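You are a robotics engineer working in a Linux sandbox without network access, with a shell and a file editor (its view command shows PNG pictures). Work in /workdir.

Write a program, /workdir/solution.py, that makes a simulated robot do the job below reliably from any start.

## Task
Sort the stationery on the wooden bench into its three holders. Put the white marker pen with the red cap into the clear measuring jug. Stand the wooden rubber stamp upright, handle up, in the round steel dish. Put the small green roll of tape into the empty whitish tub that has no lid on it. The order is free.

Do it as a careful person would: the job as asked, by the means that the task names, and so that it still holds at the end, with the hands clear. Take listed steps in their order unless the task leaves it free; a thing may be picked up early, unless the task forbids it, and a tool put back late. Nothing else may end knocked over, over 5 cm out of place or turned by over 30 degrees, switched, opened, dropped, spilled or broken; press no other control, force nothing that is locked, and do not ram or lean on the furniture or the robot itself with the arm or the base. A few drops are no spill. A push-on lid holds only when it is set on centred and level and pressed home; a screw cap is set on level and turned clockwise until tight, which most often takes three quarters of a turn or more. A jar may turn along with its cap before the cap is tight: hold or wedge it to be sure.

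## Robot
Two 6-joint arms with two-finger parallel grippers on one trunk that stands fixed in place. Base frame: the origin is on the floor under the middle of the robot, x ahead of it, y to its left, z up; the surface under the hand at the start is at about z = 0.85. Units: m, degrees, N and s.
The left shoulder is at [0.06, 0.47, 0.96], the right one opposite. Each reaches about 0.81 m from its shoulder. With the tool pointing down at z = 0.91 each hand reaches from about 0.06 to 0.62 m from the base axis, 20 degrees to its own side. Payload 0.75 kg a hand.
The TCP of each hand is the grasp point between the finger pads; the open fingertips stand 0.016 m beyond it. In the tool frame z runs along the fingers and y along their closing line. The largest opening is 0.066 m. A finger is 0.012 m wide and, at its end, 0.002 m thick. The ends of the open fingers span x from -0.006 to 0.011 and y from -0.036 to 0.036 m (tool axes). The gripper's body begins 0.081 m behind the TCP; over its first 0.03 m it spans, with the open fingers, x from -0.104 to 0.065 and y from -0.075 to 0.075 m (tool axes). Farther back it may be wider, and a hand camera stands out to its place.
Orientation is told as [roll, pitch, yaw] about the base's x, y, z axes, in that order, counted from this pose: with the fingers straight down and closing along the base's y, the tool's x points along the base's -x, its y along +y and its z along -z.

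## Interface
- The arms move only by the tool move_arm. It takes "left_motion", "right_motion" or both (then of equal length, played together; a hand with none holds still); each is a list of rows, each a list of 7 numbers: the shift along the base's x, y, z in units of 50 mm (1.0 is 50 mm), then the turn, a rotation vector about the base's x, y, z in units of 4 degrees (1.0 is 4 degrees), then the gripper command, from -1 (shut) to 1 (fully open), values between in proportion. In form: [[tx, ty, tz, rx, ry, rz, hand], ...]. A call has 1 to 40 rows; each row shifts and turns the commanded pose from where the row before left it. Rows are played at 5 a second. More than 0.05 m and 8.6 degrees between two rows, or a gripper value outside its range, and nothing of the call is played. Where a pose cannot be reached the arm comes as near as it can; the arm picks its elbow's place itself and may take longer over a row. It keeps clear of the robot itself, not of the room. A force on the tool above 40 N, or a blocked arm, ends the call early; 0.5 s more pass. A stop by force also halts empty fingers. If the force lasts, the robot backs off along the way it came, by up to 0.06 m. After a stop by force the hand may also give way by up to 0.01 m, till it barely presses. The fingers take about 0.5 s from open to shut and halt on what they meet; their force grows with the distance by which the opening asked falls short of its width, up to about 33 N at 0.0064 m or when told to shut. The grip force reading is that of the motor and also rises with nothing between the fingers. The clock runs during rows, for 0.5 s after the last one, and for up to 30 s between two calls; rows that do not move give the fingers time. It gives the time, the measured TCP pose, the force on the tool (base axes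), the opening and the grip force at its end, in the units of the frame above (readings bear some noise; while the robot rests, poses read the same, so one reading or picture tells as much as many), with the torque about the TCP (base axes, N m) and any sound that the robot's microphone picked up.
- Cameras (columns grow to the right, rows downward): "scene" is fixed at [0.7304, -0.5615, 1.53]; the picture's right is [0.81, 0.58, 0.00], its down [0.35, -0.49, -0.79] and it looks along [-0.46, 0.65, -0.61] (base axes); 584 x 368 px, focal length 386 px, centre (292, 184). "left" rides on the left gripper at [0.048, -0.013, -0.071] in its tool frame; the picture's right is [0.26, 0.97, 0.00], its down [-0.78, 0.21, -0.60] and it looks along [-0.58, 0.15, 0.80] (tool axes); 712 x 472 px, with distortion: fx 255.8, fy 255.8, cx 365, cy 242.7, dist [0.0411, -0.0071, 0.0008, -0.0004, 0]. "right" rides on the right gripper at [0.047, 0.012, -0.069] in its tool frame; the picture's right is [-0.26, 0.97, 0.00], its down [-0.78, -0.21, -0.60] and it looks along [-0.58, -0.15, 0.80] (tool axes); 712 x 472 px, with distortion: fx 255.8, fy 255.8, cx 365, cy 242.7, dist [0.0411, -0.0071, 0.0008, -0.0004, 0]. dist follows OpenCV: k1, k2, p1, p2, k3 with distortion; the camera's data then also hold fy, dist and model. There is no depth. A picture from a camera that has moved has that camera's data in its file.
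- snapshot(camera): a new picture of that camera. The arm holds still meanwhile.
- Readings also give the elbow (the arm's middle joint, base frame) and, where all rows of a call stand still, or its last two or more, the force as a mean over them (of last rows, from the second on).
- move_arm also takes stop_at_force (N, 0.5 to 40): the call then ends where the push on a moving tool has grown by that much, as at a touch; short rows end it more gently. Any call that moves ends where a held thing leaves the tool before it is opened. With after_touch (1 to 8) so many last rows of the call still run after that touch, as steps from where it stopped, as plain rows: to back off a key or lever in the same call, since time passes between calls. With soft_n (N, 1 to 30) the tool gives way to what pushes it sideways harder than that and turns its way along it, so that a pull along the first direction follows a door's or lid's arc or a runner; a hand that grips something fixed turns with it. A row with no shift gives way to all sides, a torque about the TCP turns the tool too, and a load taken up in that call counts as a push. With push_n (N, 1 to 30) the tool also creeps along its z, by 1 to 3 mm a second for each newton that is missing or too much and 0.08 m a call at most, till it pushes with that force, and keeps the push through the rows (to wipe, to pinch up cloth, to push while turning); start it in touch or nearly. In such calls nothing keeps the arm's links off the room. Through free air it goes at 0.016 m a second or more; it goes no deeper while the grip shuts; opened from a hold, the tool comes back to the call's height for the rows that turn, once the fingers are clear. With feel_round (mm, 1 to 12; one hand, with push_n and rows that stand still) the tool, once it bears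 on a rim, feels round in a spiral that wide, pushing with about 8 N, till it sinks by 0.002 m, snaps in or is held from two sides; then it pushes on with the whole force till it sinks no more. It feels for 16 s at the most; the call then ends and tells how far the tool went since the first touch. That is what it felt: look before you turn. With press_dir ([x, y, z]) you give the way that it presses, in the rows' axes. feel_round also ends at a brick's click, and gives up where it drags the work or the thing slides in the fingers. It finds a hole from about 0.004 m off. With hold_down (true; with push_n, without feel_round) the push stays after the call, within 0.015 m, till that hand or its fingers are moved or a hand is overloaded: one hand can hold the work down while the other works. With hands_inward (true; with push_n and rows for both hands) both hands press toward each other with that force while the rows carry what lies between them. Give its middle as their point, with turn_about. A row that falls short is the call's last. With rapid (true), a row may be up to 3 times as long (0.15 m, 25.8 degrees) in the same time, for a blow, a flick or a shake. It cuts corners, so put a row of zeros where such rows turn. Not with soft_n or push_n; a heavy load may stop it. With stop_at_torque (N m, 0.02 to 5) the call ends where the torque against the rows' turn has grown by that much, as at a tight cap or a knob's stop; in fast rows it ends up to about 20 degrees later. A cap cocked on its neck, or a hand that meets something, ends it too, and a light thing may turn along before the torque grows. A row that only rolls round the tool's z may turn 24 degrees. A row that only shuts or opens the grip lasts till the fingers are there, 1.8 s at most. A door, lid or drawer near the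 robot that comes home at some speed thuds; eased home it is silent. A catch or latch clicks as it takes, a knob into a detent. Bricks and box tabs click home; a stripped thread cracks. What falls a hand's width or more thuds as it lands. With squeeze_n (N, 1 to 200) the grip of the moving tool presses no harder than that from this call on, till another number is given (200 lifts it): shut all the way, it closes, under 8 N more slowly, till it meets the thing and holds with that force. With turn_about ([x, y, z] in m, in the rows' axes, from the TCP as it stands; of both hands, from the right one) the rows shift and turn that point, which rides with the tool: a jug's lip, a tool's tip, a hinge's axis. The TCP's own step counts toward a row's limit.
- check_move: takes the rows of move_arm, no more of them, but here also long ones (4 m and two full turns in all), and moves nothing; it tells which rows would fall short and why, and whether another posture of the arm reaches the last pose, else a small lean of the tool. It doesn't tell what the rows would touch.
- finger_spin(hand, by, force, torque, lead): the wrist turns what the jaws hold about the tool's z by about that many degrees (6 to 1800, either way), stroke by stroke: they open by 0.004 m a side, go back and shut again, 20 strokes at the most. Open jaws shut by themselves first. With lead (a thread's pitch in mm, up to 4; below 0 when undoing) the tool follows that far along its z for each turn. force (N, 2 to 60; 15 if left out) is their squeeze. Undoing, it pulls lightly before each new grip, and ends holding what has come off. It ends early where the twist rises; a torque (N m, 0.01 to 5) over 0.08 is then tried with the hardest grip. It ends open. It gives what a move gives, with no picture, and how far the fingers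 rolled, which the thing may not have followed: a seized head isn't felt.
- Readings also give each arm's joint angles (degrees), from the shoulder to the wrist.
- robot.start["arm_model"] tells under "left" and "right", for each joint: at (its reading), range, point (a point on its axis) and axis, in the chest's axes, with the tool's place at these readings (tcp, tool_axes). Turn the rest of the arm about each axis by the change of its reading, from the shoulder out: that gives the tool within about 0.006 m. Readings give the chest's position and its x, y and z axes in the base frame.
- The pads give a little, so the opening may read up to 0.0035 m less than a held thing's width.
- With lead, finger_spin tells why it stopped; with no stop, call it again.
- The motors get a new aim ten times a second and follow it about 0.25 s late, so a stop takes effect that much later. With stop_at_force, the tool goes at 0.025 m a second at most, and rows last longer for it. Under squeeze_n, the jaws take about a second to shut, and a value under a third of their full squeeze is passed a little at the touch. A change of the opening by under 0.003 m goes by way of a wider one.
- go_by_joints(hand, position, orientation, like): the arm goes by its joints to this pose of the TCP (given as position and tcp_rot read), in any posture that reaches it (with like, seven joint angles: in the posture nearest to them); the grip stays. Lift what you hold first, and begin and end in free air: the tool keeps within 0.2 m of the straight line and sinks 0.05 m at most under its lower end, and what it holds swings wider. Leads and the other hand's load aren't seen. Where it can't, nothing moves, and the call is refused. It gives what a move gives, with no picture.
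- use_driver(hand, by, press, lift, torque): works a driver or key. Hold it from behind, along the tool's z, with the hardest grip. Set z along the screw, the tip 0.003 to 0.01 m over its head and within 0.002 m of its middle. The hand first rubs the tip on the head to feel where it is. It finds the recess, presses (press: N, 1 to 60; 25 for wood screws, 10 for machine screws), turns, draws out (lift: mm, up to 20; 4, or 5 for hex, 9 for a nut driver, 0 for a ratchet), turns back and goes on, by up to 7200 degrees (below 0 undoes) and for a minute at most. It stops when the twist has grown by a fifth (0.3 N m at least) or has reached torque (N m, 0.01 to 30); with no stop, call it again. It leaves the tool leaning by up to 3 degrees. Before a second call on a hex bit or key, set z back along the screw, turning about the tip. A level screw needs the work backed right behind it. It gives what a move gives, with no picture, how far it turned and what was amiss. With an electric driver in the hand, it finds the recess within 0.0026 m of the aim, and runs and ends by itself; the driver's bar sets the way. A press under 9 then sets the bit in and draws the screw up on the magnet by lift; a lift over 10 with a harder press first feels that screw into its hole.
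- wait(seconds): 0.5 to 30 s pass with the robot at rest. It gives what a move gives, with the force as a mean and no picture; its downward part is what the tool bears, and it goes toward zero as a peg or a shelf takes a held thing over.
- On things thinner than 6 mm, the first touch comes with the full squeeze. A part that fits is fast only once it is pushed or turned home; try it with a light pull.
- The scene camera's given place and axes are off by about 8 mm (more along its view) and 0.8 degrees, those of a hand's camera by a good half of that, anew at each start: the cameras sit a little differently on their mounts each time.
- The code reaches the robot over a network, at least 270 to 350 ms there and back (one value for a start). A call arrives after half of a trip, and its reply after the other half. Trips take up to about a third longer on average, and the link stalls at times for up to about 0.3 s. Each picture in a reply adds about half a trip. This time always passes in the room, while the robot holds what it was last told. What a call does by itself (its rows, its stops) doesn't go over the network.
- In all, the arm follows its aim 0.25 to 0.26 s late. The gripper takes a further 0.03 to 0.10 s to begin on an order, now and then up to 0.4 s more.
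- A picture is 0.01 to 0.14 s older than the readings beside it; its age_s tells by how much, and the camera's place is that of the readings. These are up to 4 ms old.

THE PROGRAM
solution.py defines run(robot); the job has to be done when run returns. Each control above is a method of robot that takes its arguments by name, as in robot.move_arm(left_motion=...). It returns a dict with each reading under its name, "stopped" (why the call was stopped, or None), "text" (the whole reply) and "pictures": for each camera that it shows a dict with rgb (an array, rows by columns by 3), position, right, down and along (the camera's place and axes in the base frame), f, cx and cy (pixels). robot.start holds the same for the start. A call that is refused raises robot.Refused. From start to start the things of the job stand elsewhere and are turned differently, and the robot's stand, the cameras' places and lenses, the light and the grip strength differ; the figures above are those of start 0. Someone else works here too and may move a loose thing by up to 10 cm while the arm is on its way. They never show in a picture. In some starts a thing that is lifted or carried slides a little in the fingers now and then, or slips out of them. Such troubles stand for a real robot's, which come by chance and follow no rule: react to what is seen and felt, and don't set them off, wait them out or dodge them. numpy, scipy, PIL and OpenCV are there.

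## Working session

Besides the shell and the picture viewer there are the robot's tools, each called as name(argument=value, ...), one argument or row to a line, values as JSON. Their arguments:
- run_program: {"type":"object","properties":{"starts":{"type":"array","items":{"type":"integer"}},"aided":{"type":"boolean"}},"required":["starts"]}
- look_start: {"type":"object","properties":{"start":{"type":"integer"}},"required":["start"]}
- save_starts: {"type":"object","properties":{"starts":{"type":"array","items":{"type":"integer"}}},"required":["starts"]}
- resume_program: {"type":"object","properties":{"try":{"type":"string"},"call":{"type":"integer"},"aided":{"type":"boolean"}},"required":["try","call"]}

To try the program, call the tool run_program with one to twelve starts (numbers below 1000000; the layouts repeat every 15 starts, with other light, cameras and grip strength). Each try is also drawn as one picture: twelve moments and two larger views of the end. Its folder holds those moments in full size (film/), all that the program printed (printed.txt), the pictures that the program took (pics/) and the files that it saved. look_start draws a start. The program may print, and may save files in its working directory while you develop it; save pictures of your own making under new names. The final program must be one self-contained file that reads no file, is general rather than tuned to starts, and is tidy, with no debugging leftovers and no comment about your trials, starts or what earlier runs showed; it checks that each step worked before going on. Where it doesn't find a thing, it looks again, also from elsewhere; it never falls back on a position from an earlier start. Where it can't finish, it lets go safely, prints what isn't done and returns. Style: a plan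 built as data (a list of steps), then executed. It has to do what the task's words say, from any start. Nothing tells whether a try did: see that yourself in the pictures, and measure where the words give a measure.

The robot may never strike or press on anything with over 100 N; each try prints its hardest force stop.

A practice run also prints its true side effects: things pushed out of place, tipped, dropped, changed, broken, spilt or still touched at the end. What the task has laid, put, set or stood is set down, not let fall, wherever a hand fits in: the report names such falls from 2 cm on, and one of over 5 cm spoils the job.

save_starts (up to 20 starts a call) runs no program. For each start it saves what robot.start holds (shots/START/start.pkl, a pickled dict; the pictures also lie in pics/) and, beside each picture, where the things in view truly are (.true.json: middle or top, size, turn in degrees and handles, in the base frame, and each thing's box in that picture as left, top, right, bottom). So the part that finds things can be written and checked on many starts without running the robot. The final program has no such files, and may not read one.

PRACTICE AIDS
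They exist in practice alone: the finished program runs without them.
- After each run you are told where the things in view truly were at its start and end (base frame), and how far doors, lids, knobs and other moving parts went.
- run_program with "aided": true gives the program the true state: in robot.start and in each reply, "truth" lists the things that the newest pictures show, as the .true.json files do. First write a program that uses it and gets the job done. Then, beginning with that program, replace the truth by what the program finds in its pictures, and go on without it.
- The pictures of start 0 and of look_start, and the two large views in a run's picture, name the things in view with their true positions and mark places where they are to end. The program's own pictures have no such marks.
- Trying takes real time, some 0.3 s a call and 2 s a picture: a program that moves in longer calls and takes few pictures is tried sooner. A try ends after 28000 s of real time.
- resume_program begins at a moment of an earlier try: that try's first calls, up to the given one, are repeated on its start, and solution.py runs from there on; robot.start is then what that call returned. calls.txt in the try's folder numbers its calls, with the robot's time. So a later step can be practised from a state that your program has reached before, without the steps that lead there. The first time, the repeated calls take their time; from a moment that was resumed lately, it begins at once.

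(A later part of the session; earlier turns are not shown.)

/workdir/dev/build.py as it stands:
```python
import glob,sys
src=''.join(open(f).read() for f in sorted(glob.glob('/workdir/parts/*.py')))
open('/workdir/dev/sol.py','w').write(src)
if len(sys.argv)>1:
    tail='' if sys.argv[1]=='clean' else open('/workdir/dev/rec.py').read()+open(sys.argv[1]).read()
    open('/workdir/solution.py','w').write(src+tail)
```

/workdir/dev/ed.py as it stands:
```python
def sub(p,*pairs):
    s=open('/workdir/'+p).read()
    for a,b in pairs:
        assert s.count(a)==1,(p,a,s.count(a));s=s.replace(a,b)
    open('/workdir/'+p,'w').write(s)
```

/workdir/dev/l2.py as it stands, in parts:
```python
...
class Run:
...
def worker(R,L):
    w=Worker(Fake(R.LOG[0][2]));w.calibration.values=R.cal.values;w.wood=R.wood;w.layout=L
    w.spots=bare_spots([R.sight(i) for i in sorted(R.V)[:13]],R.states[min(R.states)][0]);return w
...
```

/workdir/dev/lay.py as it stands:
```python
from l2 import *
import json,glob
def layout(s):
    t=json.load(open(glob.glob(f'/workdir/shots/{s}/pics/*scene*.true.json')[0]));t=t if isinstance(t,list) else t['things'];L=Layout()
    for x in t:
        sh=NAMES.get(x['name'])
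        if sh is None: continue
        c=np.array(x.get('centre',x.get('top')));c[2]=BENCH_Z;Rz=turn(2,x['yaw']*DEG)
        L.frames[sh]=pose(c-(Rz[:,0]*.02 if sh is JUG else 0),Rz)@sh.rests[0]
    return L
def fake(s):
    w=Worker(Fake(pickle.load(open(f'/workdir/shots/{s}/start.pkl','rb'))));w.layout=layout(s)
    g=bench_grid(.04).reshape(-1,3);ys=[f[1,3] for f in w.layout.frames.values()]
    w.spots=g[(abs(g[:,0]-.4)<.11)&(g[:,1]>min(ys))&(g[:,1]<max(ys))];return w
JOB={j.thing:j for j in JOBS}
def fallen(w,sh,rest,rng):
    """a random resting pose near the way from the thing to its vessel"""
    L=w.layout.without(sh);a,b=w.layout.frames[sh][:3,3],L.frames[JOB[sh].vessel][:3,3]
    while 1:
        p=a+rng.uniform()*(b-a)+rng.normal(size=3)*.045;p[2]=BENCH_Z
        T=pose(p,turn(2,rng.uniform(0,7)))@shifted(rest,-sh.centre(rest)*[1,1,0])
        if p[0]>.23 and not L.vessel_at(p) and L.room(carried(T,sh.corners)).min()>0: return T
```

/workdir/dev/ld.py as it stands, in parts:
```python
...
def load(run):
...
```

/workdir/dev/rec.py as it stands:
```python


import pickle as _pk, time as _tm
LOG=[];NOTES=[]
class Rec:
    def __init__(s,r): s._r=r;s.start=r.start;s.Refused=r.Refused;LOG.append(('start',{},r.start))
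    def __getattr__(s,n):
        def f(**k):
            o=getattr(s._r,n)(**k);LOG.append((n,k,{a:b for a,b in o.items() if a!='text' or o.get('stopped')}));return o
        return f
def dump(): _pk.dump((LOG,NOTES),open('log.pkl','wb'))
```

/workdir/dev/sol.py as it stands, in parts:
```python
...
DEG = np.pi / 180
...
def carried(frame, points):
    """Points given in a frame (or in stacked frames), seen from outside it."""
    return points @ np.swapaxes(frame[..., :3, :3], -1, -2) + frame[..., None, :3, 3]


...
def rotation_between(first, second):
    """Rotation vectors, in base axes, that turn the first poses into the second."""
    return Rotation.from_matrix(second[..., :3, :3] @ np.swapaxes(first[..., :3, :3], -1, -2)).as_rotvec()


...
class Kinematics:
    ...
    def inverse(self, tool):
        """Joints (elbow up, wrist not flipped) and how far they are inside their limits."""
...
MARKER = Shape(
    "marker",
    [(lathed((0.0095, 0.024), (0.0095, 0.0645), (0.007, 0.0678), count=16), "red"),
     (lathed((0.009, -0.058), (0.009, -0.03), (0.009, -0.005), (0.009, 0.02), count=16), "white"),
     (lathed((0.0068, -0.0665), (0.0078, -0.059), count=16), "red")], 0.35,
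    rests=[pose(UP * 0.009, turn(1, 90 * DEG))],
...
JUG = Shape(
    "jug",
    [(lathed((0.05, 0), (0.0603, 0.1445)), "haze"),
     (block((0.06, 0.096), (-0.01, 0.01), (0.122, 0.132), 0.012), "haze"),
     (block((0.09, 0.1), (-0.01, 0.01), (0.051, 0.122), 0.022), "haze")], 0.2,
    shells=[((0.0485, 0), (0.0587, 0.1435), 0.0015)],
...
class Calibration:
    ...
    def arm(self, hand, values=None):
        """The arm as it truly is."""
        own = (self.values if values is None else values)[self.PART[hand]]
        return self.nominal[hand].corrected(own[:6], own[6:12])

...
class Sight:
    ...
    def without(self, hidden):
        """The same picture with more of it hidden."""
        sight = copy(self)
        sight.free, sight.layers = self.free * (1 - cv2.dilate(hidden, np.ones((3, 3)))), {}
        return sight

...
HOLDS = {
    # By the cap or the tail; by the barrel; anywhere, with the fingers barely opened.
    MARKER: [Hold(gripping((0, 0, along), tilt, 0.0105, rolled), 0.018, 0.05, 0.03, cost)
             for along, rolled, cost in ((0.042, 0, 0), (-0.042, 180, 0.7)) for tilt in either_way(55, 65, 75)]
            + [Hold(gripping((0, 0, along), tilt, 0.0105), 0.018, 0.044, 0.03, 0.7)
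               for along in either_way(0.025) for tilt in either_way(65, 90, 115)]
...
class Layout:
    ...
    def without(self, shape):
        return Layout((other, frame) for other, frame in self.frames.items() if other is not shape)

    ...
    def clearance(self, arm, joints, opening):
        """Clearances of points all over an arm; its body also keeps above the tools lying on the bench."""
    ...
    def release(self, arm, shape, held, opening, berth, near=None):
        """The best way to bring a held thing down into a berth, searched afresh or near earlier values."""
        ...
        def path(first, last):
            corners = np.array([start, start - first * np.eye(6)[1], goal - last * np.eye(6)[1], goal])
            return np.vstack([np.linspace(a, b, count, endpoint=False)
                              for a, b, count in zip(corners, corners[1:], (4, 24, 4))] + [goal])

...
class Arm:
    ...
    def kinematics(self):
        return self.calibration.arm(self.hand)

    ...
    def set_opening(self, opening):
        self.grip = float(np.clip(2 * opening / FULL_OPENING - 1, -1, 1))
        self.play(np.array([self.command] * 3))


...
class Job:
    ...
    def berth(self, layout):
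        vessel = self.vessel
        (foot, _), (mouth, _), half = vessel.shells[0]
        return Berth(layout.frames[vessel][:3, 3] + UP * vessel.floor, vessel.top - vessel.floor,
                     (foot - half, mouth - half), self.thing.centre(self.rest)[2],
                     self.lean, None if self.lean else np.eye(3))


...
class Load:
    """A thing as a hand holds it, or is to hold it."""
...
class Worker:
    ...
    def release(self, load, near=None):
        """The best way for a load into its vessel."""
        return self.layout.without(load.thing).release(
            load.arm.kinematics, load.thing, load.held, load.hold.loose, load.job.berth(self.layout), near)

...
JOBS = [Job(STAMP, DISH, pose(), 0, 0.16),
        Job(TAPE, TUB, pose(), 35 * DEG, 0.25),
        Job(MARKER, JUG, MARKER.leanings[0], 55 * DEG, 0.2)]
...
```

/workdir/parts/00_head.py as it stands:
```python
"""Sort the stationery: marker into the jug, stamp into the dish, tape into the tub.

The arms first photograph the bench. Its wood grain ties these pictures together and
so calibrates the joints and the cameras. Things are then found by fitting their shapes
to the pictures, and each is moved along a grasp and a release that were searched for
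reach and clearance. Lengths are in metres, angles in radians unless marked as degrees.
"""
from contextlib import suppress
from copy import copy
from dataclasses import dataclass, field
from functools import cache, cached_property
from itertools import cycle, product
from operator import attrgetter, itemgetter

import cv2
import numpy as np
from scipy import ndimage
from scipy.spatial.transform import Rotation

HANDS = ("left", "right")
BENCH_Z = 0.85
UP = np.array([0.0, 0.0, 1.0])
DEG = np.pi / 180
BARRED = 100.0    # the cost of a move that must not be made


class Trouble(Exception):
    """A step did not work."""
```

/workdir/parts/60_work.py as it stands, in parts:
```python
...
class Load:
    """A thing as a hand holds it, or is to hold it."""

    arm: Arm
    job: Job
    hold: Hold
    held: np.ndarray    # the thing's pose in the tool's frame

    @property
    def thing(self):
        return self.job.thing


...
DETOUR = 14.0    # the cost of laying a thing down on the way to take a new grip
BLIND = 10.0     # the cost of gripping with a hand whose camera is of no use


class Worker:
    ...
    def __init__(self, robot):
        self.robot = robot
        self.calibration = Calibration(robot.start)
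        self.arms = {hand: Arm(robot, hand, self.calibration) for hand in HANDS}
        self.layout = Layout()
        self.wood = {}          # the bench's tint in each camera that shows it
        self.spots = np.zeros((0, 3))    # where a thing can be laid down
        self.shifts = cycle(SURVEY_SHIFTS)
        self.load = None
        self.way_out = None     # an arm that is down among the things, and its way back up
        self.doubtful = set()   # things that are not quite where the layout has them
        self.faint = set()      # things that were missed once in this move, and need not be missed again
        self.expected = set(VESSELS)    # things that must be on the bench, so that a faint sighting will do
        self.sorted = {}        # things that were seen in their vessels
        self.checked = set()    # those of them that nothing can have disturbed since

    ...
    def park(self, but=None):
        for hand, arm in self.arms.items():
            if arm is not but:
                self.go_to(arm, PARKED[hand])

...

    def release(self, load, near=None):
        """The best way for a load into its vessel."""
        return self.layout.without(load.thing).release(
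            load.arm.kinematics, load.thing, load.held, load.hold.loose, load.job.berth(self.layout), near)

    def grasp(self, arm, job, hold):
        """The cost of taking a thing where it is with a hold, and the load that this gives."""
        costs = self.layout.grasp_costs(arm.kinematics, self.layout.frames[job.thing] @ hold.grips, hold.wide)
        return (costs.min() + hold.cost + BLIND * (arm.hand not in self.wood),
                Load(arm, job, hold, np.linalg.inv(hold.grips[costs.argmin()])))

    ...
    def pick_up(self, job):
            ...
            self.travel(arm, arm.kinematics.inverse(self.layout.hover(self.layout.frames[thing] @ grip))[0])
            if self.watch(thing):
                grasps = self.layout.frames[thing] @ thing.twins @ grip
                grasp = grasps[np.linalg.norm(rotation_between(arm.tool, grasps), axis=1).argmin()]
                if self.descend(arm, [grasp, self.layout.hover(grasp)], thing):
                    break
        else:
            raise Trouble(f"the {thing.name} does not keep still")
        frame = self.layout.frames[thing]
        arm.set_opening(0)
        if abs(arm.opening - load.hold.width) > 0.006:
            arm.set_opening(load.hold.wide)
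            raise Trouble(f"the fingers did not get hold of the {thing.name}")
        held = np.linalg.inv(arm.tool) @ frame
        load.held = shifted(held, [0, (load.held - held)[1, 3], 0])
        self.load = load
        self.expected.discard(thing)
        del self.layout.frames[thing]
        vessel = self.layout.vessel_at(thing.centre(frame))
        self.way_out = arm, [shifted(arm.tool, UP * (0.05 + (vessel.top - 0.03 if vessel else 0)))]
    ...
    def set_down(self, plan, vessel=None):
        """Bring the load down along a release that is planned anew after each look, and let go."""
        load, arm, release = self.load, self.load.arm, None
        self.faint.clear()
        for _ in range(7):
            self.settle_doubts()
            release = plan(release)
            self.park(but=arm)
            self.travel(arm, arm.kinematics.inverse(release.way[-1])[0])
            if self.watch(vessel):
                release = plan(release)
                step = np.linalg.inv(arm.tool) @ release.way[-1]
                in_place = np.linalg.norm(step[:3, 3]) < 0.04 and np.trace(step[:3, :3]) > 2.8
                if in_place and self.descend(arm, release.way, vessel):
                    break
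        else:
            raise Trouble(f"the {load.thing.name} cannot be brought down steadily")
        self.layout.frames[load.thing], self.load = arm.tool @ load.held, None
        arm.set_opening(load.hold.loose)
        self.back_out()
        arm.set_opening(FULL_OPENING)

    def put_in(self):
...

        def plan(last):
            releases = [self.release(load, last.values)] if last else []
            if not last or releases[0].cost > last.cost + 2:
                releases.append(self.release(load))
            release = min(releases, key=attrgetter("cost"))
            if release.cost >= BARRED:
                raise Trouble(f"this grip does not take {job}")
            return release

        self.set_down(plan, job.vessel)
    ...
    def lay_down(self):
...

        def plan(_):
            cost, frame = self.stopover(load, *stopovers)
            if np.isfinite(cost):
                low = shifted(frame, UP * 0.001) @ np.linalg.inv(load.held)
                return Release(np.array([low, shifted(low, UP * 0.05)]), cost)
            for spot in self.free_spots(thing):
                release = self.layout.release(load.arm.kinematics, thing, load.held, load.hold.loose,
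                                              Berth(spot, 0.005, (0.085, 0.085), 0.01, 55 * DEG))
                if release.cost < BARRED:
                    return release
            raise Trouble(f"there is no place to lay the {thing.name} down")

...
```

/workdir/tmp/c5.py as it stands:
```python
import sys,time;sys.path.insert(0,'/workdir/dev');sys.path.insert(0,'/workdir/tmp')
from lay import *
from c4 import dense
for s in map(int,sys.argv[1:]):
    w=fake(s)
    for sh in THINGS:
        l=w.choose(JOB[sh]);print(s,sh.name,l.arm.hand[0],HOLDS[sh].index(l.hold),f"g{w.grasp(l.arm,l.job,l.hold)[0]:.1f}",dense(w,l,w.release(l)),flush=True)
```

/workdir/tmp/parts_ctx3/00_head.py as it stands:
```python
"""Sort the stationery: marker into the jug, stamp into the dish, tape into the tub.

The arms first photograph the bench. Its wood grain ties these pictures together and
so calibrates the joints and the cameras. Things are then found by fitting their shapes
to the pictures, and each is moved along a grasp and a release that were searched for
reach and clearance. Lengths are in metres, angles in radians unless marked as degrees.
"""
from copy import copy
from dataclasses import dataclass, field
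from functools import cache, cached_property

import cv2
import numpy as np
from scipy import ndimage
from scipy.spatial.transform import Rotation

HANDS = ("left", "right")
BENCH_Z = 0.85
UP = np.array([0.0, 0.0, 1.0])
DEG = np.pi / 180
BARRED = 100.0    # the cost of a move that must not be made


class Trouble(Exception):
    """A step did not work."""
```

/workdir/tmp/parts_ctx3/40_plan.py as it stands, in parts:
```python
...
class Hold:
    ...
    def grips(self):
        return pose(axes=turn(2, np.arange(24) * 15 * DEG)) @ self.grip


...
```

run_program(
  starts=[61,62,63,64,65,66,67,68,69,70,71,72],
  aided=true,
)

```text
start 61: the program ran to its end; ended at 708 s after 337 calls; force stops 0; side effects: none; picture: runs/026_start61/film.png
truly, at the start (base frame, m): marker pen middle [0.396, 0.193, 0.859], turned -89.0 degrees; sample jug middle [0.656, 0.241, 0.922], turned 163.0 degrees; tested stamp middle [0.308, 0.051, 0.889], turned -10.0 degrees; parts dish top [0.654, 0.045, 0.864], turned 169.0 degrees; insulating tape middle [0.339, -0.124, 0.859], turned -155.0 degrees; returns tub middle [0.49, -0.234, 0.9], turned -163.0 degrees
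truly, at the end (base frame, m): marker pen middle [0.675, 0.232, 0.909], turned 16.0 degrees; sample jug middle [0.657, 0.241, 0.922], turned 163.0 degrees; tested stamp middle [0.644, 0.05, 0.903], turned 99.0 degrees; parts dish top [0.654, 0.045, 0.864], turned 169.0 degrees; insulating tape middle [0.497, -0.231, 0.863], turned -30.0 degrees; returns tub middle [0.49, -0.234, 0.9], turned -163.0 degrees; parts scale tare button middle [0.614, 0.505, 0.869], slid to -0.0 (shut 0.0, open 0.002)
truly, parts that move: parts scale tare button slides from 0 (shut) to 2 (open) mm: -0 at the start, -0 to -0 on the way, -0 at the end; degreaser spray trigger turns from 0 (shut) to 20 (open) degrees: -0 at the start, -0 to -0 on the way, -0 at the end
sort the marker into the jug failed: no grip takes the marker into the jug
Done: the stamp into the dish
Done: the tape into the tub
Done: the marker into the jug

start 62: the program ran to its end; ended at 317 s after 152 calls; force stops 0; side effects: none; picture: runs/026_start62/film.png
truly, at the start (base frame, m): marker pen middle [0.285, 0.151, 0.859], turned -155.0 degrees; sample jug middle [0.515, 0.19, 0.922], turned 0.0 degrees; tested stamp middle [0.441, -0.024, 0.889], turned 56.0 degrees; parts dish top [0.568, 0.024, 0.864], turned 87.0 degrees; insulating tape middle [0.264, -0.105, 0.859], turned 114.0 degrees; returns tub middle [0.516, -0.14, 0.9], turned -170.0 degrees
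truly, at the end (base frame, m): marker pen middle [0.504, 0.187, 0.909], turned -91.0 degrees; sample jug middle [0.515, 0.19, 0.922], turned 0.0 degrees; tested stamp middle [0.569, 0.016, 0.903], turned 66.0 degrees; parts dish top [0.568, 0.024, 0.864], turned 87.0 degrees; insulating tape middle [0.521, -0.132, 0.863], turned -111.0 degrees; returns tub middle [0.516, -0.14, 0.9], turned -170.0 degrees; parts scale tare button middle [0.564, 0.455, 0.869], slid to -0.0 (shut 0.0, open 0.002)
truly, parts that move: parts scale tare button slides from 0 (shut) to 2 (open) mm: -0 at the start, -0 to -0 on the way, -0 at the end; degreaser spray trigger turns from 0 (shut) to 20 (open) degrees: -0 at the start, -0 to -0 on the way, -0 at the end
Done: the stamp into the dish
Done: the tape into the tub
Done: the marker into the jug

start 63: the program ran to its end; ended at 541 s after 249 calls; force stops 0; side effects: none; picture: runs/026_start63/film.png
truly, at the start (base frame, m): marker pen middle [0.282, 0.278, 0.859], turned 147.0 degrees; sample jug middle [0.536, 0.161, 0.922], turned -15.0 degrees; tested stamp middle [0.36, 0.078, 0.889], turned 84.0 degrees; parts dish top [0.623, -0.046, 0.864], turned -1.0 degrees; insulating tape middle [0.253, -0.232, 0.859], turned 26.0 degrees; returns tub middle [0.436, -0.156, 0.9], turned -121.0 degrees
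truly, at the end (base frame, m): marker pen middle [0.525, 0.166, 0.909], turned 40.0 degrees; sample jug middle [0.536, 0.161, 0.922], turned -15.0 degrees; tested stamp middle [0.614, -0.05, 0.903], turned 70.0 degrees; parts dish top [0.623, -0.046, 0.864], turned -1.0 degrees; insulating tape middle [0.441, -0.159, 0.863], turned 145.0 degrees; returns tub middle [0.435, -0.158, 0.9], turned -120.0 degrees
truly, parts that move: parts scale tare button slides from 0 (shut) to 2 (open) mm: -0 at the start, -0 to -0 on the way, -0 at the end; degreaser spray trigger turns from 0 (shut) to 20 (open) degrees: -0 at the start, -0 to -0 on the way, -0 at the end
sort the stamp into the dish failed: the right arm stopped: stopped in row 7 (right hand): the held thing left the tool; the commanded pose is now the measured one
Done: the stamp into the dish
Done: the tape into the tub
Done: the marker into the jug

start 64: the program ran to its end; ended at 311 s after 141 calls; force stops 0; side effects: none; picture: runs/026_start64/film.png
truly, at the start (base frame, m): marker pen middle [0.308, 0.144, 0.859], turned 97.0 degrees; sample jug middle [0.579, 0.221, 0.922], turned 79.0 degrees; tested stamp middle [0.382, 0.133, 0.889], turned -67.0 degrees; parts dish top [0.572, -0.006, 0.864], turned -87.0 degrees; insulating tape middle [0.264, -0.177, 0.859], turned 102.0 degrees; returns tub middle [0.383, -0.214, 0.9], turned -91.0 degrees; steel parts dish middle [0.572, -0.006, 0.871], turned -87.0 degrees
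truly, at the end (base frame, m): marker pen middle [0.586, 0.202, 0.913], turned -67.0 degrees; sample jug middle [0.579, 0.221, 0.922], turned 79.0 degrees; tested stamp middle [0.565, -0.008, 0.903], turned -91.0 degrees; parts dish top [0.572, -0.006, 0.864], turned -87.0 degrees; insulating tape middle [0.39, -0.214, 0.863], turned -161.0 degrees; returns tub middle [0.383, -0.214, 0.9], turned -91.0 degrees
truly, parts that move: parts scale tare button slides from 0 (shut) to 2 (open) mm: -0 at the start, -0 to -0 on the way, -0 at the end; degreaser spray trigger turns from 0 (shut) to 20 (open) degrees: -0 at the start, -0 to -0 on the way, -0 at the end
Done: the stamp into the dish
Done: the tape into the tub
Done: the marker into the jug

start 65: the program ran to its end; ended at 310 s after 143 calls; force stops 0; side effects: none; picture: runs/026_start65/film.png
truly, at the start (base frame, m): marker pen middle [0.242, 0.043, 0.859], turned -124.0 degrees; sample jug middle [0.539, 0.124, 0.922], turned 10.0 degrees; tested stamp middle [0.255, -0.062, 0.889], turned -2.0 degrees; parts dish top [0.635, -0.073, 0.864], turned -180.0 degrees; insulating tape middle [0.415, -0.255, 0.859], turned -130.0 degrees; returns tub middle [0.428, -0.039, 0.9], turned 92.0 degrees; parts scale tare button middle [0.564, 0.455, 0.869], slid to -0.0 (shut 0.0, open 0.002)
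truly, at the end (base frame, m): marker pen middle [0.535, 0.119, 0.911], turned 102.0 degrees; sample jug middle [0.539, 0.124, 0.922], turned 10.0 degrees; tested stamp middle [0.63, -0.069, 0.903], turned 65.0 degrees; parts dish top [0.635, -0.073, 0.864], turned -180.0 degrees; returns tub middle [0.428, -0.039, 0.9], turned 91.0 degrees; parts scale tare button middle [0.564, 0.455, 0.869], slid to -0.0 (shut 0.0, open 0.002)
truly, parts that move: parts scale tare button slides from 0 (shut) to 2 (open) mm: -0 at the start, -0 to -0 on the way, -0 at the end; degreaser spray trigger turns from 0 (shut) to 20 (open) degrees: -0 at the start, -0 to -0 on the way, -0 at the end
Done: the stamp into the dish
Done: the tape into the tub
Done: the marker into the jug

start 66: the program ran to its end; ended at 325 s after 173 calls; force stops 0; side effects: none; picture: runs/026_start66/film.png
truly, at the start (base frame, m): marker pen middle [0.32, 0.581, 0.859], turned 86.0 degrees; sample jug middle [0.599, 0.529, 0.922], turned -167.0 degrees; tested stamp middle [0.391, 0.296, 0.889], turned 131.0 degrees; parts dish top [0.659, 0.358, 0.864], turned -4.0 degrees; insulating tape middle [0.314, 0.106, 0.859], turned -11.0 degrees; returns tub middle [0.501, 0.069, 0.9], turned 92.0 degrees
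truly, at the end (base frame, m): marker pen middle [0.617, 0.532, 0.909], turned -47.0 degrees; sample jug middle [0.599, 0.529, 0.922], turned -167.0 degrees; tested stamp middle [0.649, 0.355, 0.903], turned 142.0 degrees; parts dish top [0.659, 0.358, 0.864], turned -4.0 degrees; insulating tape middle [0.503, 0.078, 0.863], turned -90.0 degrees; returns tub middle [0.501, 0.069, 0.9], turned 92.0 degrees
truly, parts that move: top tool cabinet drawer slides from 0 (shut) to 375 (open) mm: 0 at the start, 0 to 0 on the way, 0 at the end; second tool cabinet drawer slides from 0 (shut) to 375 (open) mm: 0 at the start, 0 to 0 on the way, 0 at the end; degreaser spray trigger turns from 0 (shut) to 20 (open) degrees: -0 at the start, -0 to -0 on the way, -0 at the end; parts scale tare button slides from 0 (shut) to 2 (open) mm: -0 at the start, -0 to -0 on the way, -0 at the end
Done: the stamp into the dish
Done: the tape into the tub
Done: the marker into the jug

start 67: the program ran to its end; ended at 301 s after 147 calls; force stops 0; side effects: none; picture: runs/026_start67/film.png
truly, at the start (base frame, m): marker pen middle [0.271, 0.205, 0.859], turned 38.0 degrees; sample jug middle [0.501, 0.282, 0.922], turned 176.0 degrees; tested stamp middle [0.232, 0.093, 0.889], turned 9.0 degrees; parts dish top [0.641, 0.083, 0.864], turned -179.0 degrees; insulating tape middle [0.314, -0.125, 0.859], turned 111.0 degrees; returns tub middle [0.476, -0.152, 0.9], turned 13.0 degrees
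truly, at the end (base frame, m): marker pen middle [0.517, 0.278, 0.909], turned 87.0 degrees; sample jug middle [0.501, 0.282, 0.922], turned 177.0 degrees; tested stamp middle [0.647, 0.086, 0.903], turned -67.0 degrees; parts dish top [0.641, 0.083, 0.864], turned -179.0 degrees; insulating tape middle [0.484, -0.151, 0.863], turned -130.0 degrees; returns tub middle [0.476, -0.152, 0.9], turned 13.0 degrees; cross screwdriver middle [0.62, 0.41, 0.865], turned 2.0 degrees; spanner middle [0.62, 0.46, 0.854], turned 0.0 degrees
truly, parts that move: parts scale tare button slides from 0 (shut) to 2 (open) mm: -0 at the start, -0 to -0 on the way, -0 at the end; degreaser spray trigger turns from 0 (shut) to 20 (open) degrees: -0 at the start, -0 to -0 on the way, -0 at the end
Done: the stamp into the dish
Done: the tape into the tub
Done: the marker into the jug

start 68: the program ran to its end; ended at 593 s after 261 calls; force stops 0; side effects: none; picture: runs/026_start68/film.png
truly, at the start (base frame, m): marker pen middle [0.258, 0.092, 0.859], turned -89.0 degrees; sample jug middle [0.386, 0.168, 0.922], turned 3.0 degrees; tested stamp middle [0.225, -0.069, 0.889], turned -31.0 degrees; parts dish top [0.509, -0.032, 0.864], turned -169.0 degrees; insulating tape middle [0.271, -0.304, 0.859], turned 158.0 degrees; returns tub middle [0.445, -0.332, 0.9], turned 64.0 degrees; steel parts dish middle [0.509, -0.032, 0.871], turned -169.0 degrees; parts scale tare button middle [0.564, 0.405, 0.869], slid to -0.0 (shut 0.0, open 0.002)
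truly, at the end (base frame, m): marker pen middle [0.372, 0.164, 0.909], turned -97.0 degrees; sample jug middle [0.386, 0.168, 0.922], turned 3.0 degrees; tested stamp middle [0.503, -0.035, 0.903], turned -61.0 degrees; parts dish top [0.509, -0.032, 0.864], turned -169.0 degrees; insulating tape middle [0.453, -0.331, 0.863], turned -81.0 degrees; returns tub middle [0.445, -0.332, 0.9], turned 64.0 degrees
truly, parts that move: parts scale tare button slides from 0 (shut) to 2 (open) mm: -0 at the start, -0 to -0 on the way, -0 at the end
sort the stamp into the dish failed: the right arm stopped: stopped in row 7 (right hand): the held thing left the tool; the commanded pose is now the measured one
sort the stamp into the dish failed: the right arm stopped: stopped in row 10 (right hand): the held thing left the tool; the commanded pose is now the measured one
Done: the stamp into the dish
Done: the tape into the tub
Done: the marker into the jug

start 69: the program ran to its end; ended at 312 s after 142 calls; force stops 0; side effects: none; picture: runs/026_start69/film.png
truly, at the start (base frame, m): marker pen middle [0.267, 0.221, 0.859], turned 111.0 degrees; sample jug middle [0.434, 0.275, 0.922], turned 90.0 degrees; tested stamp middle [0.28, -0.029, 0.889], turned 2.0 degrees; parts dish top [0.54, -0.035, 0.864], turned 21.0 degrees; insulating tape middle [0.382, -0.194, 0.859], turned 85.0 degrees; returns tub middle [0.394, -0.326, 0.9], turned 13.0 degrees; parts scale tare button middle [0.564, 0.405, 0.869], slid to -0.0 (shut 0.0, open 0.002); steel parts dish middle [0.54, -0.035, 0.871], turned 21.0 degrees
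truly, at the end (base frame, m): marker pen middle [0.434, 0.256, 0.908], turned -68.0 degrees; sample jug middle [0.434, 0.275, 0.922], turned 90.0 degrees; tested stamp middle [0.535, -0.023, 0.903], turned 13.0 degrees; parts dish top [0.54, -0.035, 0.864], turned 21.0 degrees; insulating tape middle [0.402, -0.328, 0.863], turned -171.0 degrees; returns tub middle [0.394, -0.326, 0.9], turned 14.0 degrees
truly, parts that move: parts scale tare button slides from 0 (shut) to 2 (open) mm: -0 at the start, -0 to -0 on the way, -0 at the end
Done: the stamp into the dish
Done: the tape into the tub
Done: the marker into the jug

start 70: the program ran to its end; ended at 296 s after 141 calls; force stops 0; side effects: none; picture: runs/026_start70/film.png
truly, at the start (base frame, m): marker pen middle [0.398, 0.214, 0.859], turned -130.0 degrees; sample jug middle [0.571, 0.16, 0.922], turned -39.0 degrees; tested stamp middle [0.442, -0.003, 0.889], turned -59.0 degrees; parts dish top [0.576, -0.061, 0.864], turned -168.0 degrees; insulating tape middle [0.266, -0.236, 0.859], turned 80.0 degrees; returns tub middle [0.433, -0.281, 0.9], turned 122.0 degrees; parts scale tare button middle [0.564, 0.455, 0.869], slid to -0.0 (shut 0.0, open 0.002)
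truly, at the end (base frame, m): marker pen middle [0.568, 0.167, 0.91], turned -78.0 degrees; sample jug middle [0.571, 0.16, 0.922], turned -39.0 degrees; tested stamp middle [0.578, -0.06, 0.903], turned -66.0 degrees; parts dish top [0.576, -0.061, 0.864], turned -168.0 degrees; insulating tape middle [0.443, -0.28, 0.863], turned -171.0 degrees; returns tub middle [0.433, -0.281, 0.9], turned 122.0 degrees
truly, parts that move: parts scale tare button slides from 0 (shut) to 2 (open) mm: -0 at the start, -0 to -0 on the way, -0 at the end; degreaser spray trigger turns from 0 (shut) to 20 (open) degrees: -0 at the start, -0 to -0 on the way, -0 at the end
Done: the stamp into the dish
Done: the tape into the tub
Done: the marker into the jug

start 71: the program ran to its end; ended at 292 s after 141 calls; force stops 0; side effects: none; picture: runs/026_start71/film.png
truly, at the start (base frame, m): marker pen middle [0.348, 0.095, 0.859], turned -90.0 degrees; sample jug middle [0.603, 0.112, 0.922], turned -2.0 degrees; tested stamp middle [0.387, -0.056, 0.889], turned 103.0 degrees; parts dish top [0.503, -0.061, 0.864], turned -175.0 degrees; insulating tape middle [0.232, -0.316, 0.859], turned 58.0 degrees; returns tub middle [0.479, -0.212, 0.9], turned -83.0 degrees; parts scale tare button middle [0.564, 0.405, 0.869], slid to -0.0 (shut 0.0, open 0.002); steel parts dish middle [0.503, -0.061, 0.871], turned -175.0 degrees
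truly, at the end (base frame, m): marker pen middle [0.591, 0.112, 0.909], turned 133.0 degrees; sample jug middle [0.603, 0.112, 0.922], turned -2.0 degrees; tested stamp middle [0.498, -0.057, 0.903], turned 75.0 degrees; parts dish top [0.503, -0.061, 0.864], turned -175.0 degrees; insulating tape middle [0.486, -0.211, 0.863], turned 166.0 degrees; returns tub middle [0.479, -0.212, 0.9], turned -83.0 degrees; parts scale tare button middle [0.564, 0.405, 0.869], slid to -0.0 (shut 0.0, open 0.002)
truly, parts that move: parts scale tare button slides from 0 (shut) to 2 (open) mm: -0 at the start, -0 to -0 on the way, -0 at the end; degreaser spray trigger turns from 0 (shut) to 20 (open) degrees: -0 at the start, -0 to -0 on the way, -0 at the end
Done: the stamp into the dish
Done: the tape into the tub
Done: the marker into the jug

start 72: the program ran to its end; ended at 389 s after 170 calls; force stops 0; side effects: none; picture: runs/026_start72/film.png
truly, at the start (base frame, m): marker pen middle [0.369, 0.322, 0.859], turned -30.0 degrees; sample jug middle [0.569, 0.338, 0.922], turned -15.0 degrees; tested stamp middle [0.341, 0.111, 0.889], turned 6.0 degrees; parts dish top [0.71, 0.169, 0.864], turned 178.0 degrees; insulating tape middle [0.42, -0.06, 0.859], turned 159.0 degrees; returns tub middle [0.555, -0.02, 0.9], turned 68.0 degrees
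truly, at the end (base frame, m): marker pen middle [0.557, 0.339, 0.908], turned 146.0 degrees; sample jug middle [0.569, 0.338, 0.922], turned -15.0 degrees; tested stamp middle [0.71, 0.174, 0.903], turned -56.0 degrees; parts dish top [0.71, 0.169, 0.864], turned 178.0 degrees; insulating tape middle [0.56, -0.012, 0.863], turned -99.0 degrees; returns tub middle [0.552, -0.02, 0.9], turned 67.0 degrees
truly, parts that move: parts scale tare button slides from 0 (shut) to 2 (open) mm: -0 at the start, -0 to -0 on the way, -0 at the end; degreaser spray trigger turns from 0 (shut) to 20 (open) degrees: -0 at the start, -0 to -0 on the way, -0 at the end
Done: the stamp into the dish
Done: the tape into the tub
Done: the marker into the jug
```

```bash
cd /workdir; sed -n '/choose marker/,$p' runs/026_start61/trace.txt | grep -v "track\|locate\|opening\|follow\|watch" | cut -c1-110 | head -70
```

```text
[101 224s] choose marker left hold 5
  held marker 0.59 seen 0.5 shift 0.0 rot [0, 0, 0] err [-3, -4, -2] tilt 1
[117 254s] NEW GRIP
[117 254s] stopover [380, 80, 859] 6.7 of 2304
  held marker 0.52 seen 1.6 shift 0.0 rot [0, 0, 0] err [-5, 0, 0] tilt 1
[121 269s] stopover [380, 80, 859] 6.7 of 2304
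[121 269s] descend lowest 850 mid [380, 80, 860]
  held marker 0.53 seen 1.6 shift 0.0 rot [0, 0, 0] err [-5, 1, -1] tilt 0
[129 282s] look_round [380, 81, 858]
[136 297s] choose marker left hold 5
  held marker 0.54 seen 1.6 shift 0.0 rot [0, 0, 0] err [-4, -1, 0] tilt 1
[151 318s] NEW GRIP
[151 318s] stopover [380, 80, 859] 6.4 of 2304
  held marker 0.60 seen 1.5 shift 5.8 rot [1, -1, -1] err [-5, -4, 0] tilt 1
[154 318s] stopover [380, 80, 859] inf of 2304
[154 318s] descend lowest 851 mid [379, 85, 861]
  held marker 0.58 seen 1.5 shift 0.0 rot [0, 0, 0] err [-2, -4, 1] tilt 4
[162 340s] look_round [379, 86, 860]
[169 358s] choose marker left hold 5
  held marker 0.54 seen 1.6 shift 0.0 rot [0, 0, 0] err [-4, -1, -1] tilt 1
[184 379s] NEW GRIP
[184 379s] stopover [380, 80, 859] 7.1 of 2304
  held marker 0.57 seen 1.6 shift 0.0 rot [0, 0, 0] err [-5, -1, 0] tilt 3
[188 390s] stopover [380, 80, 859] 7.1 of 2304
[188 390s] descend lowest 850 mid [380, 80, 860]
  held marker 0.58 seen 1.5 shift 0.0 rot [0, 0, 0] err [-5, -1, 0] tilt 4
[196 402s] sort TROUBLE no grip takes the marker into the jug
[196 402s] RECOVER
[228 489s] choose marker left hold 5
[239 512s] look_round [346, 28, 859]
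[246 525s] choose marker left hold 5
  held marker 0.59 seen 1.5 shift 0.0 rot [0, 0, 0] err [-4, -1, -2] tilt 105
[261 546s] NEW GRIP
[261 546s] stopover [300, 40, 859] 6.3 of 2304
  held marker 0.59 seen 1.5 shift 0.0 rot [0, 0, 0] err [-4, -2, -1] tilt 106
[265 558s] stopover [300, 40, 859] 6.3 of 2304
[265 558s] descend lowest 851 mid [300, 40, 860]
  held marker 0.60 seen 1.5 shift 0.0 rot [0, 0, 0] err [-4, -1, -2] tilt 106
[273 570s] look_round [301, 43, 858]
[280 584s] choose marker left hold 5
  held marker 0.58 seen 1.5 shift 0.0 rot [0, 0, 0] err [-4, -1, -3] tilt 107
  held marker 0.53 seen 1.1 shift 0.0 rot [0, 0, 0] err [-3, -2, 1] tilt 108
[299 614s] descend lowest 873 mid [671, 227, 930]
  held marker 0.33 seen 1.2 shift 0.0 rot [0, 0, 0] err [-2, -1, -1] tilt 105
[307 630s] look_round [668, 233, 850]
  find_in jug marker 0.36 seen 4.0 tilt 42 err [-4, -4, 0] tilt 111
[318 656s] look_round [650, 42, 850]
  find_in dish stamp 0.45 seen 4.0 tilt 3 err [-2, -4, 0] tilt 0
[325 671s] look_round [485, -236, 850]
  find_in tub tape 0.69 seen 1.5 tilt 23 err [-3, -3, 10] tilt 0
```

```bash
cd /workdir && export OMP_NUM_THREADS=1 OPENBLAS_NUM_THREADS=1 && python3 dev/build.py && cat > tmp/g2.py <<'E'
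import sys,time;sys.path.insert(0,'/workdir/dev')
from l2 import *
R=Run('026_start61');job=JOBS[2]
ks=[k for k in sorted(R.states) if R.states[k][1] and R.states[k][1][1] is MARKER];print(ks)
w=worker(R,R.states[ks[0]][0]);arm=w.arms['left'];hold=HOLDS[MARKER][5]
print('jug',w.layout.frames[JUG][:3,3],np.degrees(np.arctan2(*w.layout.frames[JUG][1::-1,0])))
print('nominal',[round(w.release(Load(arm,job,h,np.linalg.inv(h.grips[0]))).cost+h.cost,1) for h in HOLDS[MARKER]])
print('twins',[round(w.release(Load(arm,job,hold,np.linalg.inv(g))).cost,1) for g in hold.grips[::3]])
for k in ks:
    L,(h,_,held)=R.states[k];w.layout=L
    d=[np.linalg.inv(g) for g in hold.grips];n=min(d,key=lambda n:np.linalg.norm(rotation_between(n,held)))
    print(k,'cost %.1f'%w.release(Load(arm,job,hold,held)).cost,'shift',np.round(1e3*(held-n)[:3,3],1),'rot',np.round(rotation_between(n,held)/DEG,1))
E
python3 tmp/g2.py
```

```text
[115, 119, 124, 149, 152, 157, 182, 186, 191, 259, 263, 268, 293, 297, 302]
jug [0.666 0.234 0.85 ] 163.10264224907021
nominal [np.float64(4.1), np.float64(7.4), np.float64(12.3), np.float64(8.1), np.float64(8.0), np.float64(6.2), np.float64(7.7), np.float64(7.6), np.float64(12.7), np.float64(7.8), np.float64(8.3), np.float64(7.0), np.float64(111.4), np.float64(110.8), np.float64(109.3), np.float64(116.8), np.float64(118.1), np.float64(11.5), np.float64(12.8), np.float64(110.1), np.float64(119.0), np.float64(109.3), np.float64(110.7), np.float64(111.0), np.float64(136.2), np.float64(120.0), np.float64(9.7)]
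twins [np.float64(6.2), np.float64(6.2), np.float64(6.2), np.float64(6.2), np.float64(6.2), np.float64(6.2), np.float64(6.2), np.float64(6.2)]
115 cost 107.7 shift [ 0.1 -0.  -1.9] rot [0.2 0.2 0.2]
119 cost 107.7 shift [ 0.1 -0.  -1.9] rot [0.2 0.2 0.2]
124 cost 107.7 shift [ 0.1 -0.  -1.9] rot [0.2 0.2 0.2]
149 cost 106.5 shift [-1.  -0.  -1.4] rot [-0.1 -0.2  0.2]
152 cost 106.5 shift [-1.  -0.  -1.4] rot [-0.1 -0.2  0.2]
157 cost 108.4 shift [-4.3 -2.5 -4.4] rot [ 0.7 -1.1 -0.3]
182 cost 108.6 shift [-1.2 -0.  -2.3] rot [-0.  -0.1 -0.3]
186 cost 108.6 shift [-1.2 -0.  -2.3] rot [-0.  -0.1 -0.3]
191 cost 108.6 shift [-1.2  0.  -2.3] rot [-0.  -0.1 -0.3]
259 cost 107.9 shift [-0.6 -0.  -2.2] rot [ 0.1 -0.2 -0.2]
263 cost 107.9 shift [-0.6 -0.  -2.2] rot [ 0.1 -0.2 -0.2]
268 cost 107.9 shift [-0.6 -0.  -2.2] rot [ 0.1 -0.2 -0.2]
293 cost 6.6 shift [ 0.  -0.   0.7] rot [ 0.2 -0.2  0.4]
297 cost 6.6 shift [0.  0.  0.7] rot [ 0.2 -0.2  0.4]
302 cost 5.8 shift [0.  0.  0.7] rot [ 0.2 -0.2  0.4]
```

```bash
cd /workdir && export OMP_NUM_THREADS=1 OPENBLAS_NUM_THREADS=1 && cat > tmp/g3.py <<'E'
import sys,time;sys.path.insert(0,'/workdir/dev')
from l2 import *
R=Run('026_start61');job=JOBS[2]
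w=worker(R,R.states[115][0]);arm=w.arms['left'];hold=HOLDS[MARKER][5]
for k in (115,149,293):
    L,(h,_,held)=R.states[k];w.layout=L;r=w.release(Load(arm,job,hold,held))
    q,room=arm.kinematics.inverse(r.way);b=job.berth(L)
    print(k,round(r.cost,1),np.round(r.values,3),'room',np.round(room,3),'dq',np.round(abs(np.diff(q,axis=0)).max()/DEG),'clear %.4f'%L.clearance(arm.kinematics,q[0],hold.loose).min(),'berth',np.round(b.room(carried(r.way@held,MARKER.corners)).min(1),4));print(np.round(q/DEG))
E
python3 tmp/g3.py
```

```text
115 107.7 [ 0.01  -0.     0.    -0.322  1.06   1.686  0.475] room [0.408 0.461 0.528 0.603 0.668] dq 16.0 clear 0.0007 berth [0.009 0.011 0.014 0.015 0.009]
[[ 9. 42. 65. 62. 54. 71.]
 [ 9. 39. 63. 60. 56. 75.]
 [ 9. 35. 64. 63. 55. 72.]
 [ 8. 30. 68. 70. 53. 63.]
 [ 8. 27. 73. 83. 52. 46.]]
149 106.5 [ 0.007  0.004  0.    -0.146  1.127  1.843  0.195] room [0.405 0.45  0.493 0.535 0.578] dq 5.0 clear 0.0013 berth [0.018 0.021 0.025 0.03  0.028]
[[ 9. 42. 65. 64. 55. 79.]
 [ 9. 39. 62. 61. 57. 85.]
 [ 9. 37. 59. 60. 58. 88.]
 [ 9. 34. 57. 60. 59. 89.]
 [ 8. 32. 56. 62. 59. 88.]]
293 6.6 [-0.003  0.006 -0.022  0.053  0.707 -2.982  0.396] room [0.263 0.143 0.197 0.42  0.598] dq 12.0 clear 0.0059 berth [0.006 0.009 0.013 0.018 0.025]
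[[  28.   47.   40.  -26.   59. -140.]
 [  28.   47.   35.  -26.   63. -142.]
 [  28.   43.   38.  -26.   61. -141.]
 [  28.   36.   46.  -29.   53. -137.]
 [  28.   28.   57.  -36.   42. -128.]]
```

```bash
cd /workdir && export OMP_NUM_THREADS=1 OPENBLAS_NUM_THREADS=1 && python3 - <<'E'
import sys;sys.path.insert(0,'dev')
from ed import sub
sub('parts/00_head.py',('from contextlib import suppress','from collections import Counter\nfrom contextlib import suppress'),
('import cache, cached_property','import cache, cached_property, partial'))
sub('parts/60_work.py',
('''    held: np.ndarray    # the thing's pose in the tool's frame
''','''    held: np.ndarray    # the thing's pose in the tool's frame
    release: Release = None    # its way into the vessel, as last planned
'''),
('''BLIND = 10.0     # the cost of gripping with a hand whose camera is of no use
''','''BLIND = 10.0     # the cost of gripping with a hand whose camera is of no use
REPEAT = 1.5     # the cost of a hold for each time that it has been used already
'''),
('''        self.load = None
        self.way_out = None ''','''        self.load = None
        self.used = Counter()   # how often each hold was used
        self.way_out = None '''),
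('''    def release(self, load, near=None):
        """The best way for a load into its vessel."""
        return self.layout.without(load.thing).release(
            load.arm.kinematics, load.thing, load.held, load.hold.loose, load.job.berth(self.layout), near)
''','''    def release(self, load):
        """The best way for a load into its vessel: near the one planned last, unless that has become poor."""
        plan = partial(self.layout.without(load.thing).release,
                       load.arm.kinematics, load.thing, load.held, load.hold.loose, load.job.berth(self.layout))
        last = load.release
        releases = [plan(last.values)] if last else []
        if not last or releases[0].cost > min(last.cost + 2, DETOUR):
            releases.append(plan())
        load.release = min(releases, key=attrgetter("cost"))
        return load.release
'''),
('''        return (costs.min() + hold.cost + BLIND * (arm.hand not in self.wood),
''','''        return (costs.min() + hold.cost + REPEAT * self.used[hold] + BLIND * (arm.hand not in self.wood),
'''),
('''        frame = self.layout.frames[thing]
        arm.set_opening(0)
''','''        frame = self.layout.frames[thing]
        self.used[load.hold] += 1
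        arm.set_opening(0)
'''),
('''        load, arm, release = self.load, self.load.arm, None
''','''        load, arm = self.load, self.load.arm
'''),
('''            release = plan(release)
            self.park(but=arm)''','''            release = plan()
            self.park(but=arm)'''),
('''                release = plan(release)
''','''                release = plan()
'''),
('''        def plan(last):
            releases = [self.release(load, last.values)] if last else []
            if not last or releases[0].cost > last.cost + 2:
                releases.append(self.release(load))
            release = min(releases, key=attrgetter("cost"))
            if release.cost >= BARRED:
                raise Trouble(f"this grip does not take {job}")
            return release
''','''        def plan():
            if self.release(load).cost >= BARRED:
                raise Trouble(f"this grip does not take {job}")
            return load.release
'''),
("        def plan(_):\n","        def plan():\n"))
E
python3 dev/build.py; cat > tmp/g4.py <<'E'
import sys,time;sys.path.insert(0,'/workdir/dev')
from l2 import *
R=Run('026_start61');job=JOBS[2]
w=worker(R,R.states[115][0]);arm=w.arms['left'];hold=HOLDS[MARKER][5]
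for k in (115,149,157,182,259,293):
    L,(h,_,held)=R.states[k];w.layout=L;load=Load(arm,job,hold,np.linalg.inv(hold.grips[0]));a=w.release(load).cost
    load.held=held;print(k,round(a,1),[round(float(w.release(load).cost),1) for _ in range(3)])
E
python3 tmp/g4.py
```

```text
115 6.2 [6.1, 5.9, 5.8]
149 6.2 [5.9, 5.7, 5.6]
157 6.2 [6.4, 6.0, 5.9]
182 6.2 [6.1, 5.9, 5.8]
259 6.0 [5.8, 5.8, 5.8]
293 6.0 [5.3, 5.3, 5.2]
```

```bash
cd /workdir && export OMP_NUM_THREADS=1 OPENBLAS_NUM_THREADS=1; grep -n "release(" tmp/c5.py dev/*.py | grep -v sol.py | cut -c1-140; (timeout 500 python3 tmp/c5.py 0 1 2 3 4 5 6 > tmp/o0 2>&1 & timeout 500 python3 tmp/c5.py 7 8 9 10 11 12 13 > tmp/o1 2>&1; wait); cat tmp/o0 tmp/o1 | cut -c1-130 | head -48; python3 dev/build.py clean; grep -n "open(\|pickle\|truth\|import" solution.py; grep -n -i "#.*\(start\|trial\|run \|earlier run\)" solution.py; wc -l solution.py
```

```text
tmp/c5.py:7:        l=w.choose(JOB[sh]);print(s,sh.name,l.arm.hand[0],HOLDS[sh].index(l.hold),f"g{w.grasp(l.arm,l.job,l.hold)[0]:.1f}",dense
0 tape r 6 g10.2 cost 4.9 thing 6.7 hand 4.2 steep [74. 72.] mid 0.882 low 0.864
0 marker l 3 g10.4 cost 0.5 thing 6.7 hand 9.4 steep [58. 66.] mid 0.915 low 0.853
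0 stamp r 3 g10.1 cost 0.0 thing 22.7 hand 17.6 steep [90. 90.] mid 0.902 low 0.864
1 tape r 6 g10.2 cost 4.8 thing 6.8 hand 4.3 steep [74. 76.] mid 0.882 low 0.864
1 marker l 1 g10.1 cost 7.0 thing 6.0 hand 7.9 steep [64. 73.] mid 0.939 low 0.875
1 stamp l 3 g10.1 cost 0.0 thing 16.2 hand 17.6 steep [90. 87.] mid 0.902 low 0.864
2 tape r 6 g10.2 cost 5.6 thing 12.6 hand 5.3 steep [71. 52.] mid 0.887 low 0.869
2 marker l 3 g10.4 cost 0.5 thing 7.0 hand 9.6 steep [57. 68.] mid 0.914 low 0.853
2 stamp l 4 g10.0 cost 0.0 thing 18.5 hand 8.5 steep [90. 89.] mid 0.902 low 0.864
3 tape r 6 g10.2 cost 4.9 thing 10.0 hand 4.9 steep [72. 74.] mid 0.884 low 0.866
3 marker l 4 g10.0 cost 1.7 thing 5.4 hand 7.6 steep [55. 64.] mid 0.922 low 0.862
3 stamp r 4 g10.0 cost 0.0 thing 15.8 hand 23.1 steep [90. 87.] mid 0.902 low 0.864
4 tape r 6 g10.2 cost 5.0 thing 9.6 hand 4.8 steep [72. 74.] mid 0.884 low 0.866
4 marker l 3 g10.4 cost 0.6 thing 7.4 hand 9.5 steep [58. 69.] mid 0.915 low 0.853
4 stamp r 4 g10.0 cost 0.0 thing 19.2 hand 23.2 steep [90. 88.] mid 0.902 low 0.864
5 tape r 1 g11.2 cost 5.1 thing 9.5 hand 5.1 steep [68. 64.] mid 0.885 low 0.865
5 marker l 9 g11.0 cost 0.5 thing 6.8 hand 9.9 steep [59. 69.] mid 0.915 low 0.853
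5 stamp r 3 g10.1 cost 0.0 thing 22.6 hand 17.6 steep [90. 90.] mid 0.902 low 0.864
6 tape l 6 g10.2 cost 5.0 thing 10.3 hand 5.1 steep [72. 62.] mid 0.885 low 0.866
6 marker l 3 g10.4 cost 0.4 thing 6.9 hand 9.6 steep [58. 66.] mid 0.914 low 0.853
6 stamp l 5 g10.0 cost 0.0 thing 21.4 hand 23.5 steep [90. 90.] mid 0.902 low 0.864
7 tape r 6 g10.2 cost 4.9 thing 6.2 hand 4.2 steep [75. 78.] mid 0.882 low 0.864
7 marker l 5 g10.1 cost 3.7 thing 3.2 hand 5.5 steep [51. 55.] mid 0.925 low 0.867
7 stamp l 4 g10.1 cost 0.0 thing 17.7 hand 23.1 steep [90. 87.] mid 0.902 low 0.864
8 tape r 6 g10.2 cost 4.8 thing 7.1 hand 4.3 steep [74. 74.] mid 0.882 low 0.864
8 marker l 5 g10.2 cost 3.8 thing 3.2 hand 5.6 steep [51. 59.] mid 0.926 low 0.868
8 stamp r 5 g10.0 cost 0.0 thing 21.0 hand 30.0 steep [90. 89.] mid 0.902 low 0.864
9 tape r 6 g10.2 cost 4.9 thing 6.3 hand 4.2 steep [74. 71.] mid 0.882 low 0.864
9 marker l 3 g10.4 cost 0.5 thing 7.2 hand 9.6 steep [57. 68.] mid 0.914 low 0.853
9 stamp r 5 g10.0 cost 0.0 thing 20.0 hand 30.0 steep [90. 87.] mid 0.902 low 0.864
10 tape r 6 g10.2 cost 4.8 thing 6.4 hand 4.2 steep [74. 75.] mid 0.882 low 0.864
10 marker l 3 g10.4 cost 0.6 thing 6.9 hand 9.5 steep [58. 66.] mid 0.915 low 0.853
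10 stamp r 4 g10.0 cost 0.0 thing 21.7 hand 23.1 steep [90. 90.] mid 0.902 low 0.864
11 tape r 6 g10.2 cost 4.9 thing 7.0 hand 4.3 steep [74. 74.] mid 0.882 low 0.864
11 marker l 7 g10.8 cost 4.5 thing 4.9 hand 6.9 steep [60. 80.] mid 0.932 low 0.870
11 stamp r 5 g10.0 cost 0.0 thing 21.2 hand 15.0 steep [90. 90.] mid 0.902 low 0.864
12 tape r 5 g11.2 cost 14.3 thing 2.0 hand 2.8 steep [45. 29.] mid 0.902 low 0.874
12 marker l 10 g10.7 cost 2.1 thing 5.0 hand 8.1 steep [57. 73.] mid 0.925 low 0.864
12 stamp l 3 g10.1 cost 0.0 thing 19.8 hand 16.6 steep [90. 88.] mid 0.902 low 0.864
13 tape r 6 g10.2 cost 4.8 thing 6.4 hand 4.2 steep [74. 77.] mid 0.882 low 0.864
13 marker l 3 g10.3 cost 0.5 thing 7.0 hand 9.6 steep [58. 63.] mid 0.914 low 0.853
13 stamp r 4 g10.1 cost 0.0 thing 20.5 hand 23.1 steep [90. 90.] mid 0.902 low 0.864
8:from collections import Counter
9:from contextlib import suppress
10:from copy import copy
11:from dataclasses import dataclass, field
12:from functools import cache, cached_property, partial
13:from itertools import cycle, product
14:from operator import attrgetter, itemgetter
16:import cv2
17:import numpy as np
18:from scipy import ndimage
19:from scipy.spatial.transform import Rotation
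1668 solution.py
```

```bash
cd /workdir && cp solution.py tmp/clean_027.py
```

```text
(no output)
```

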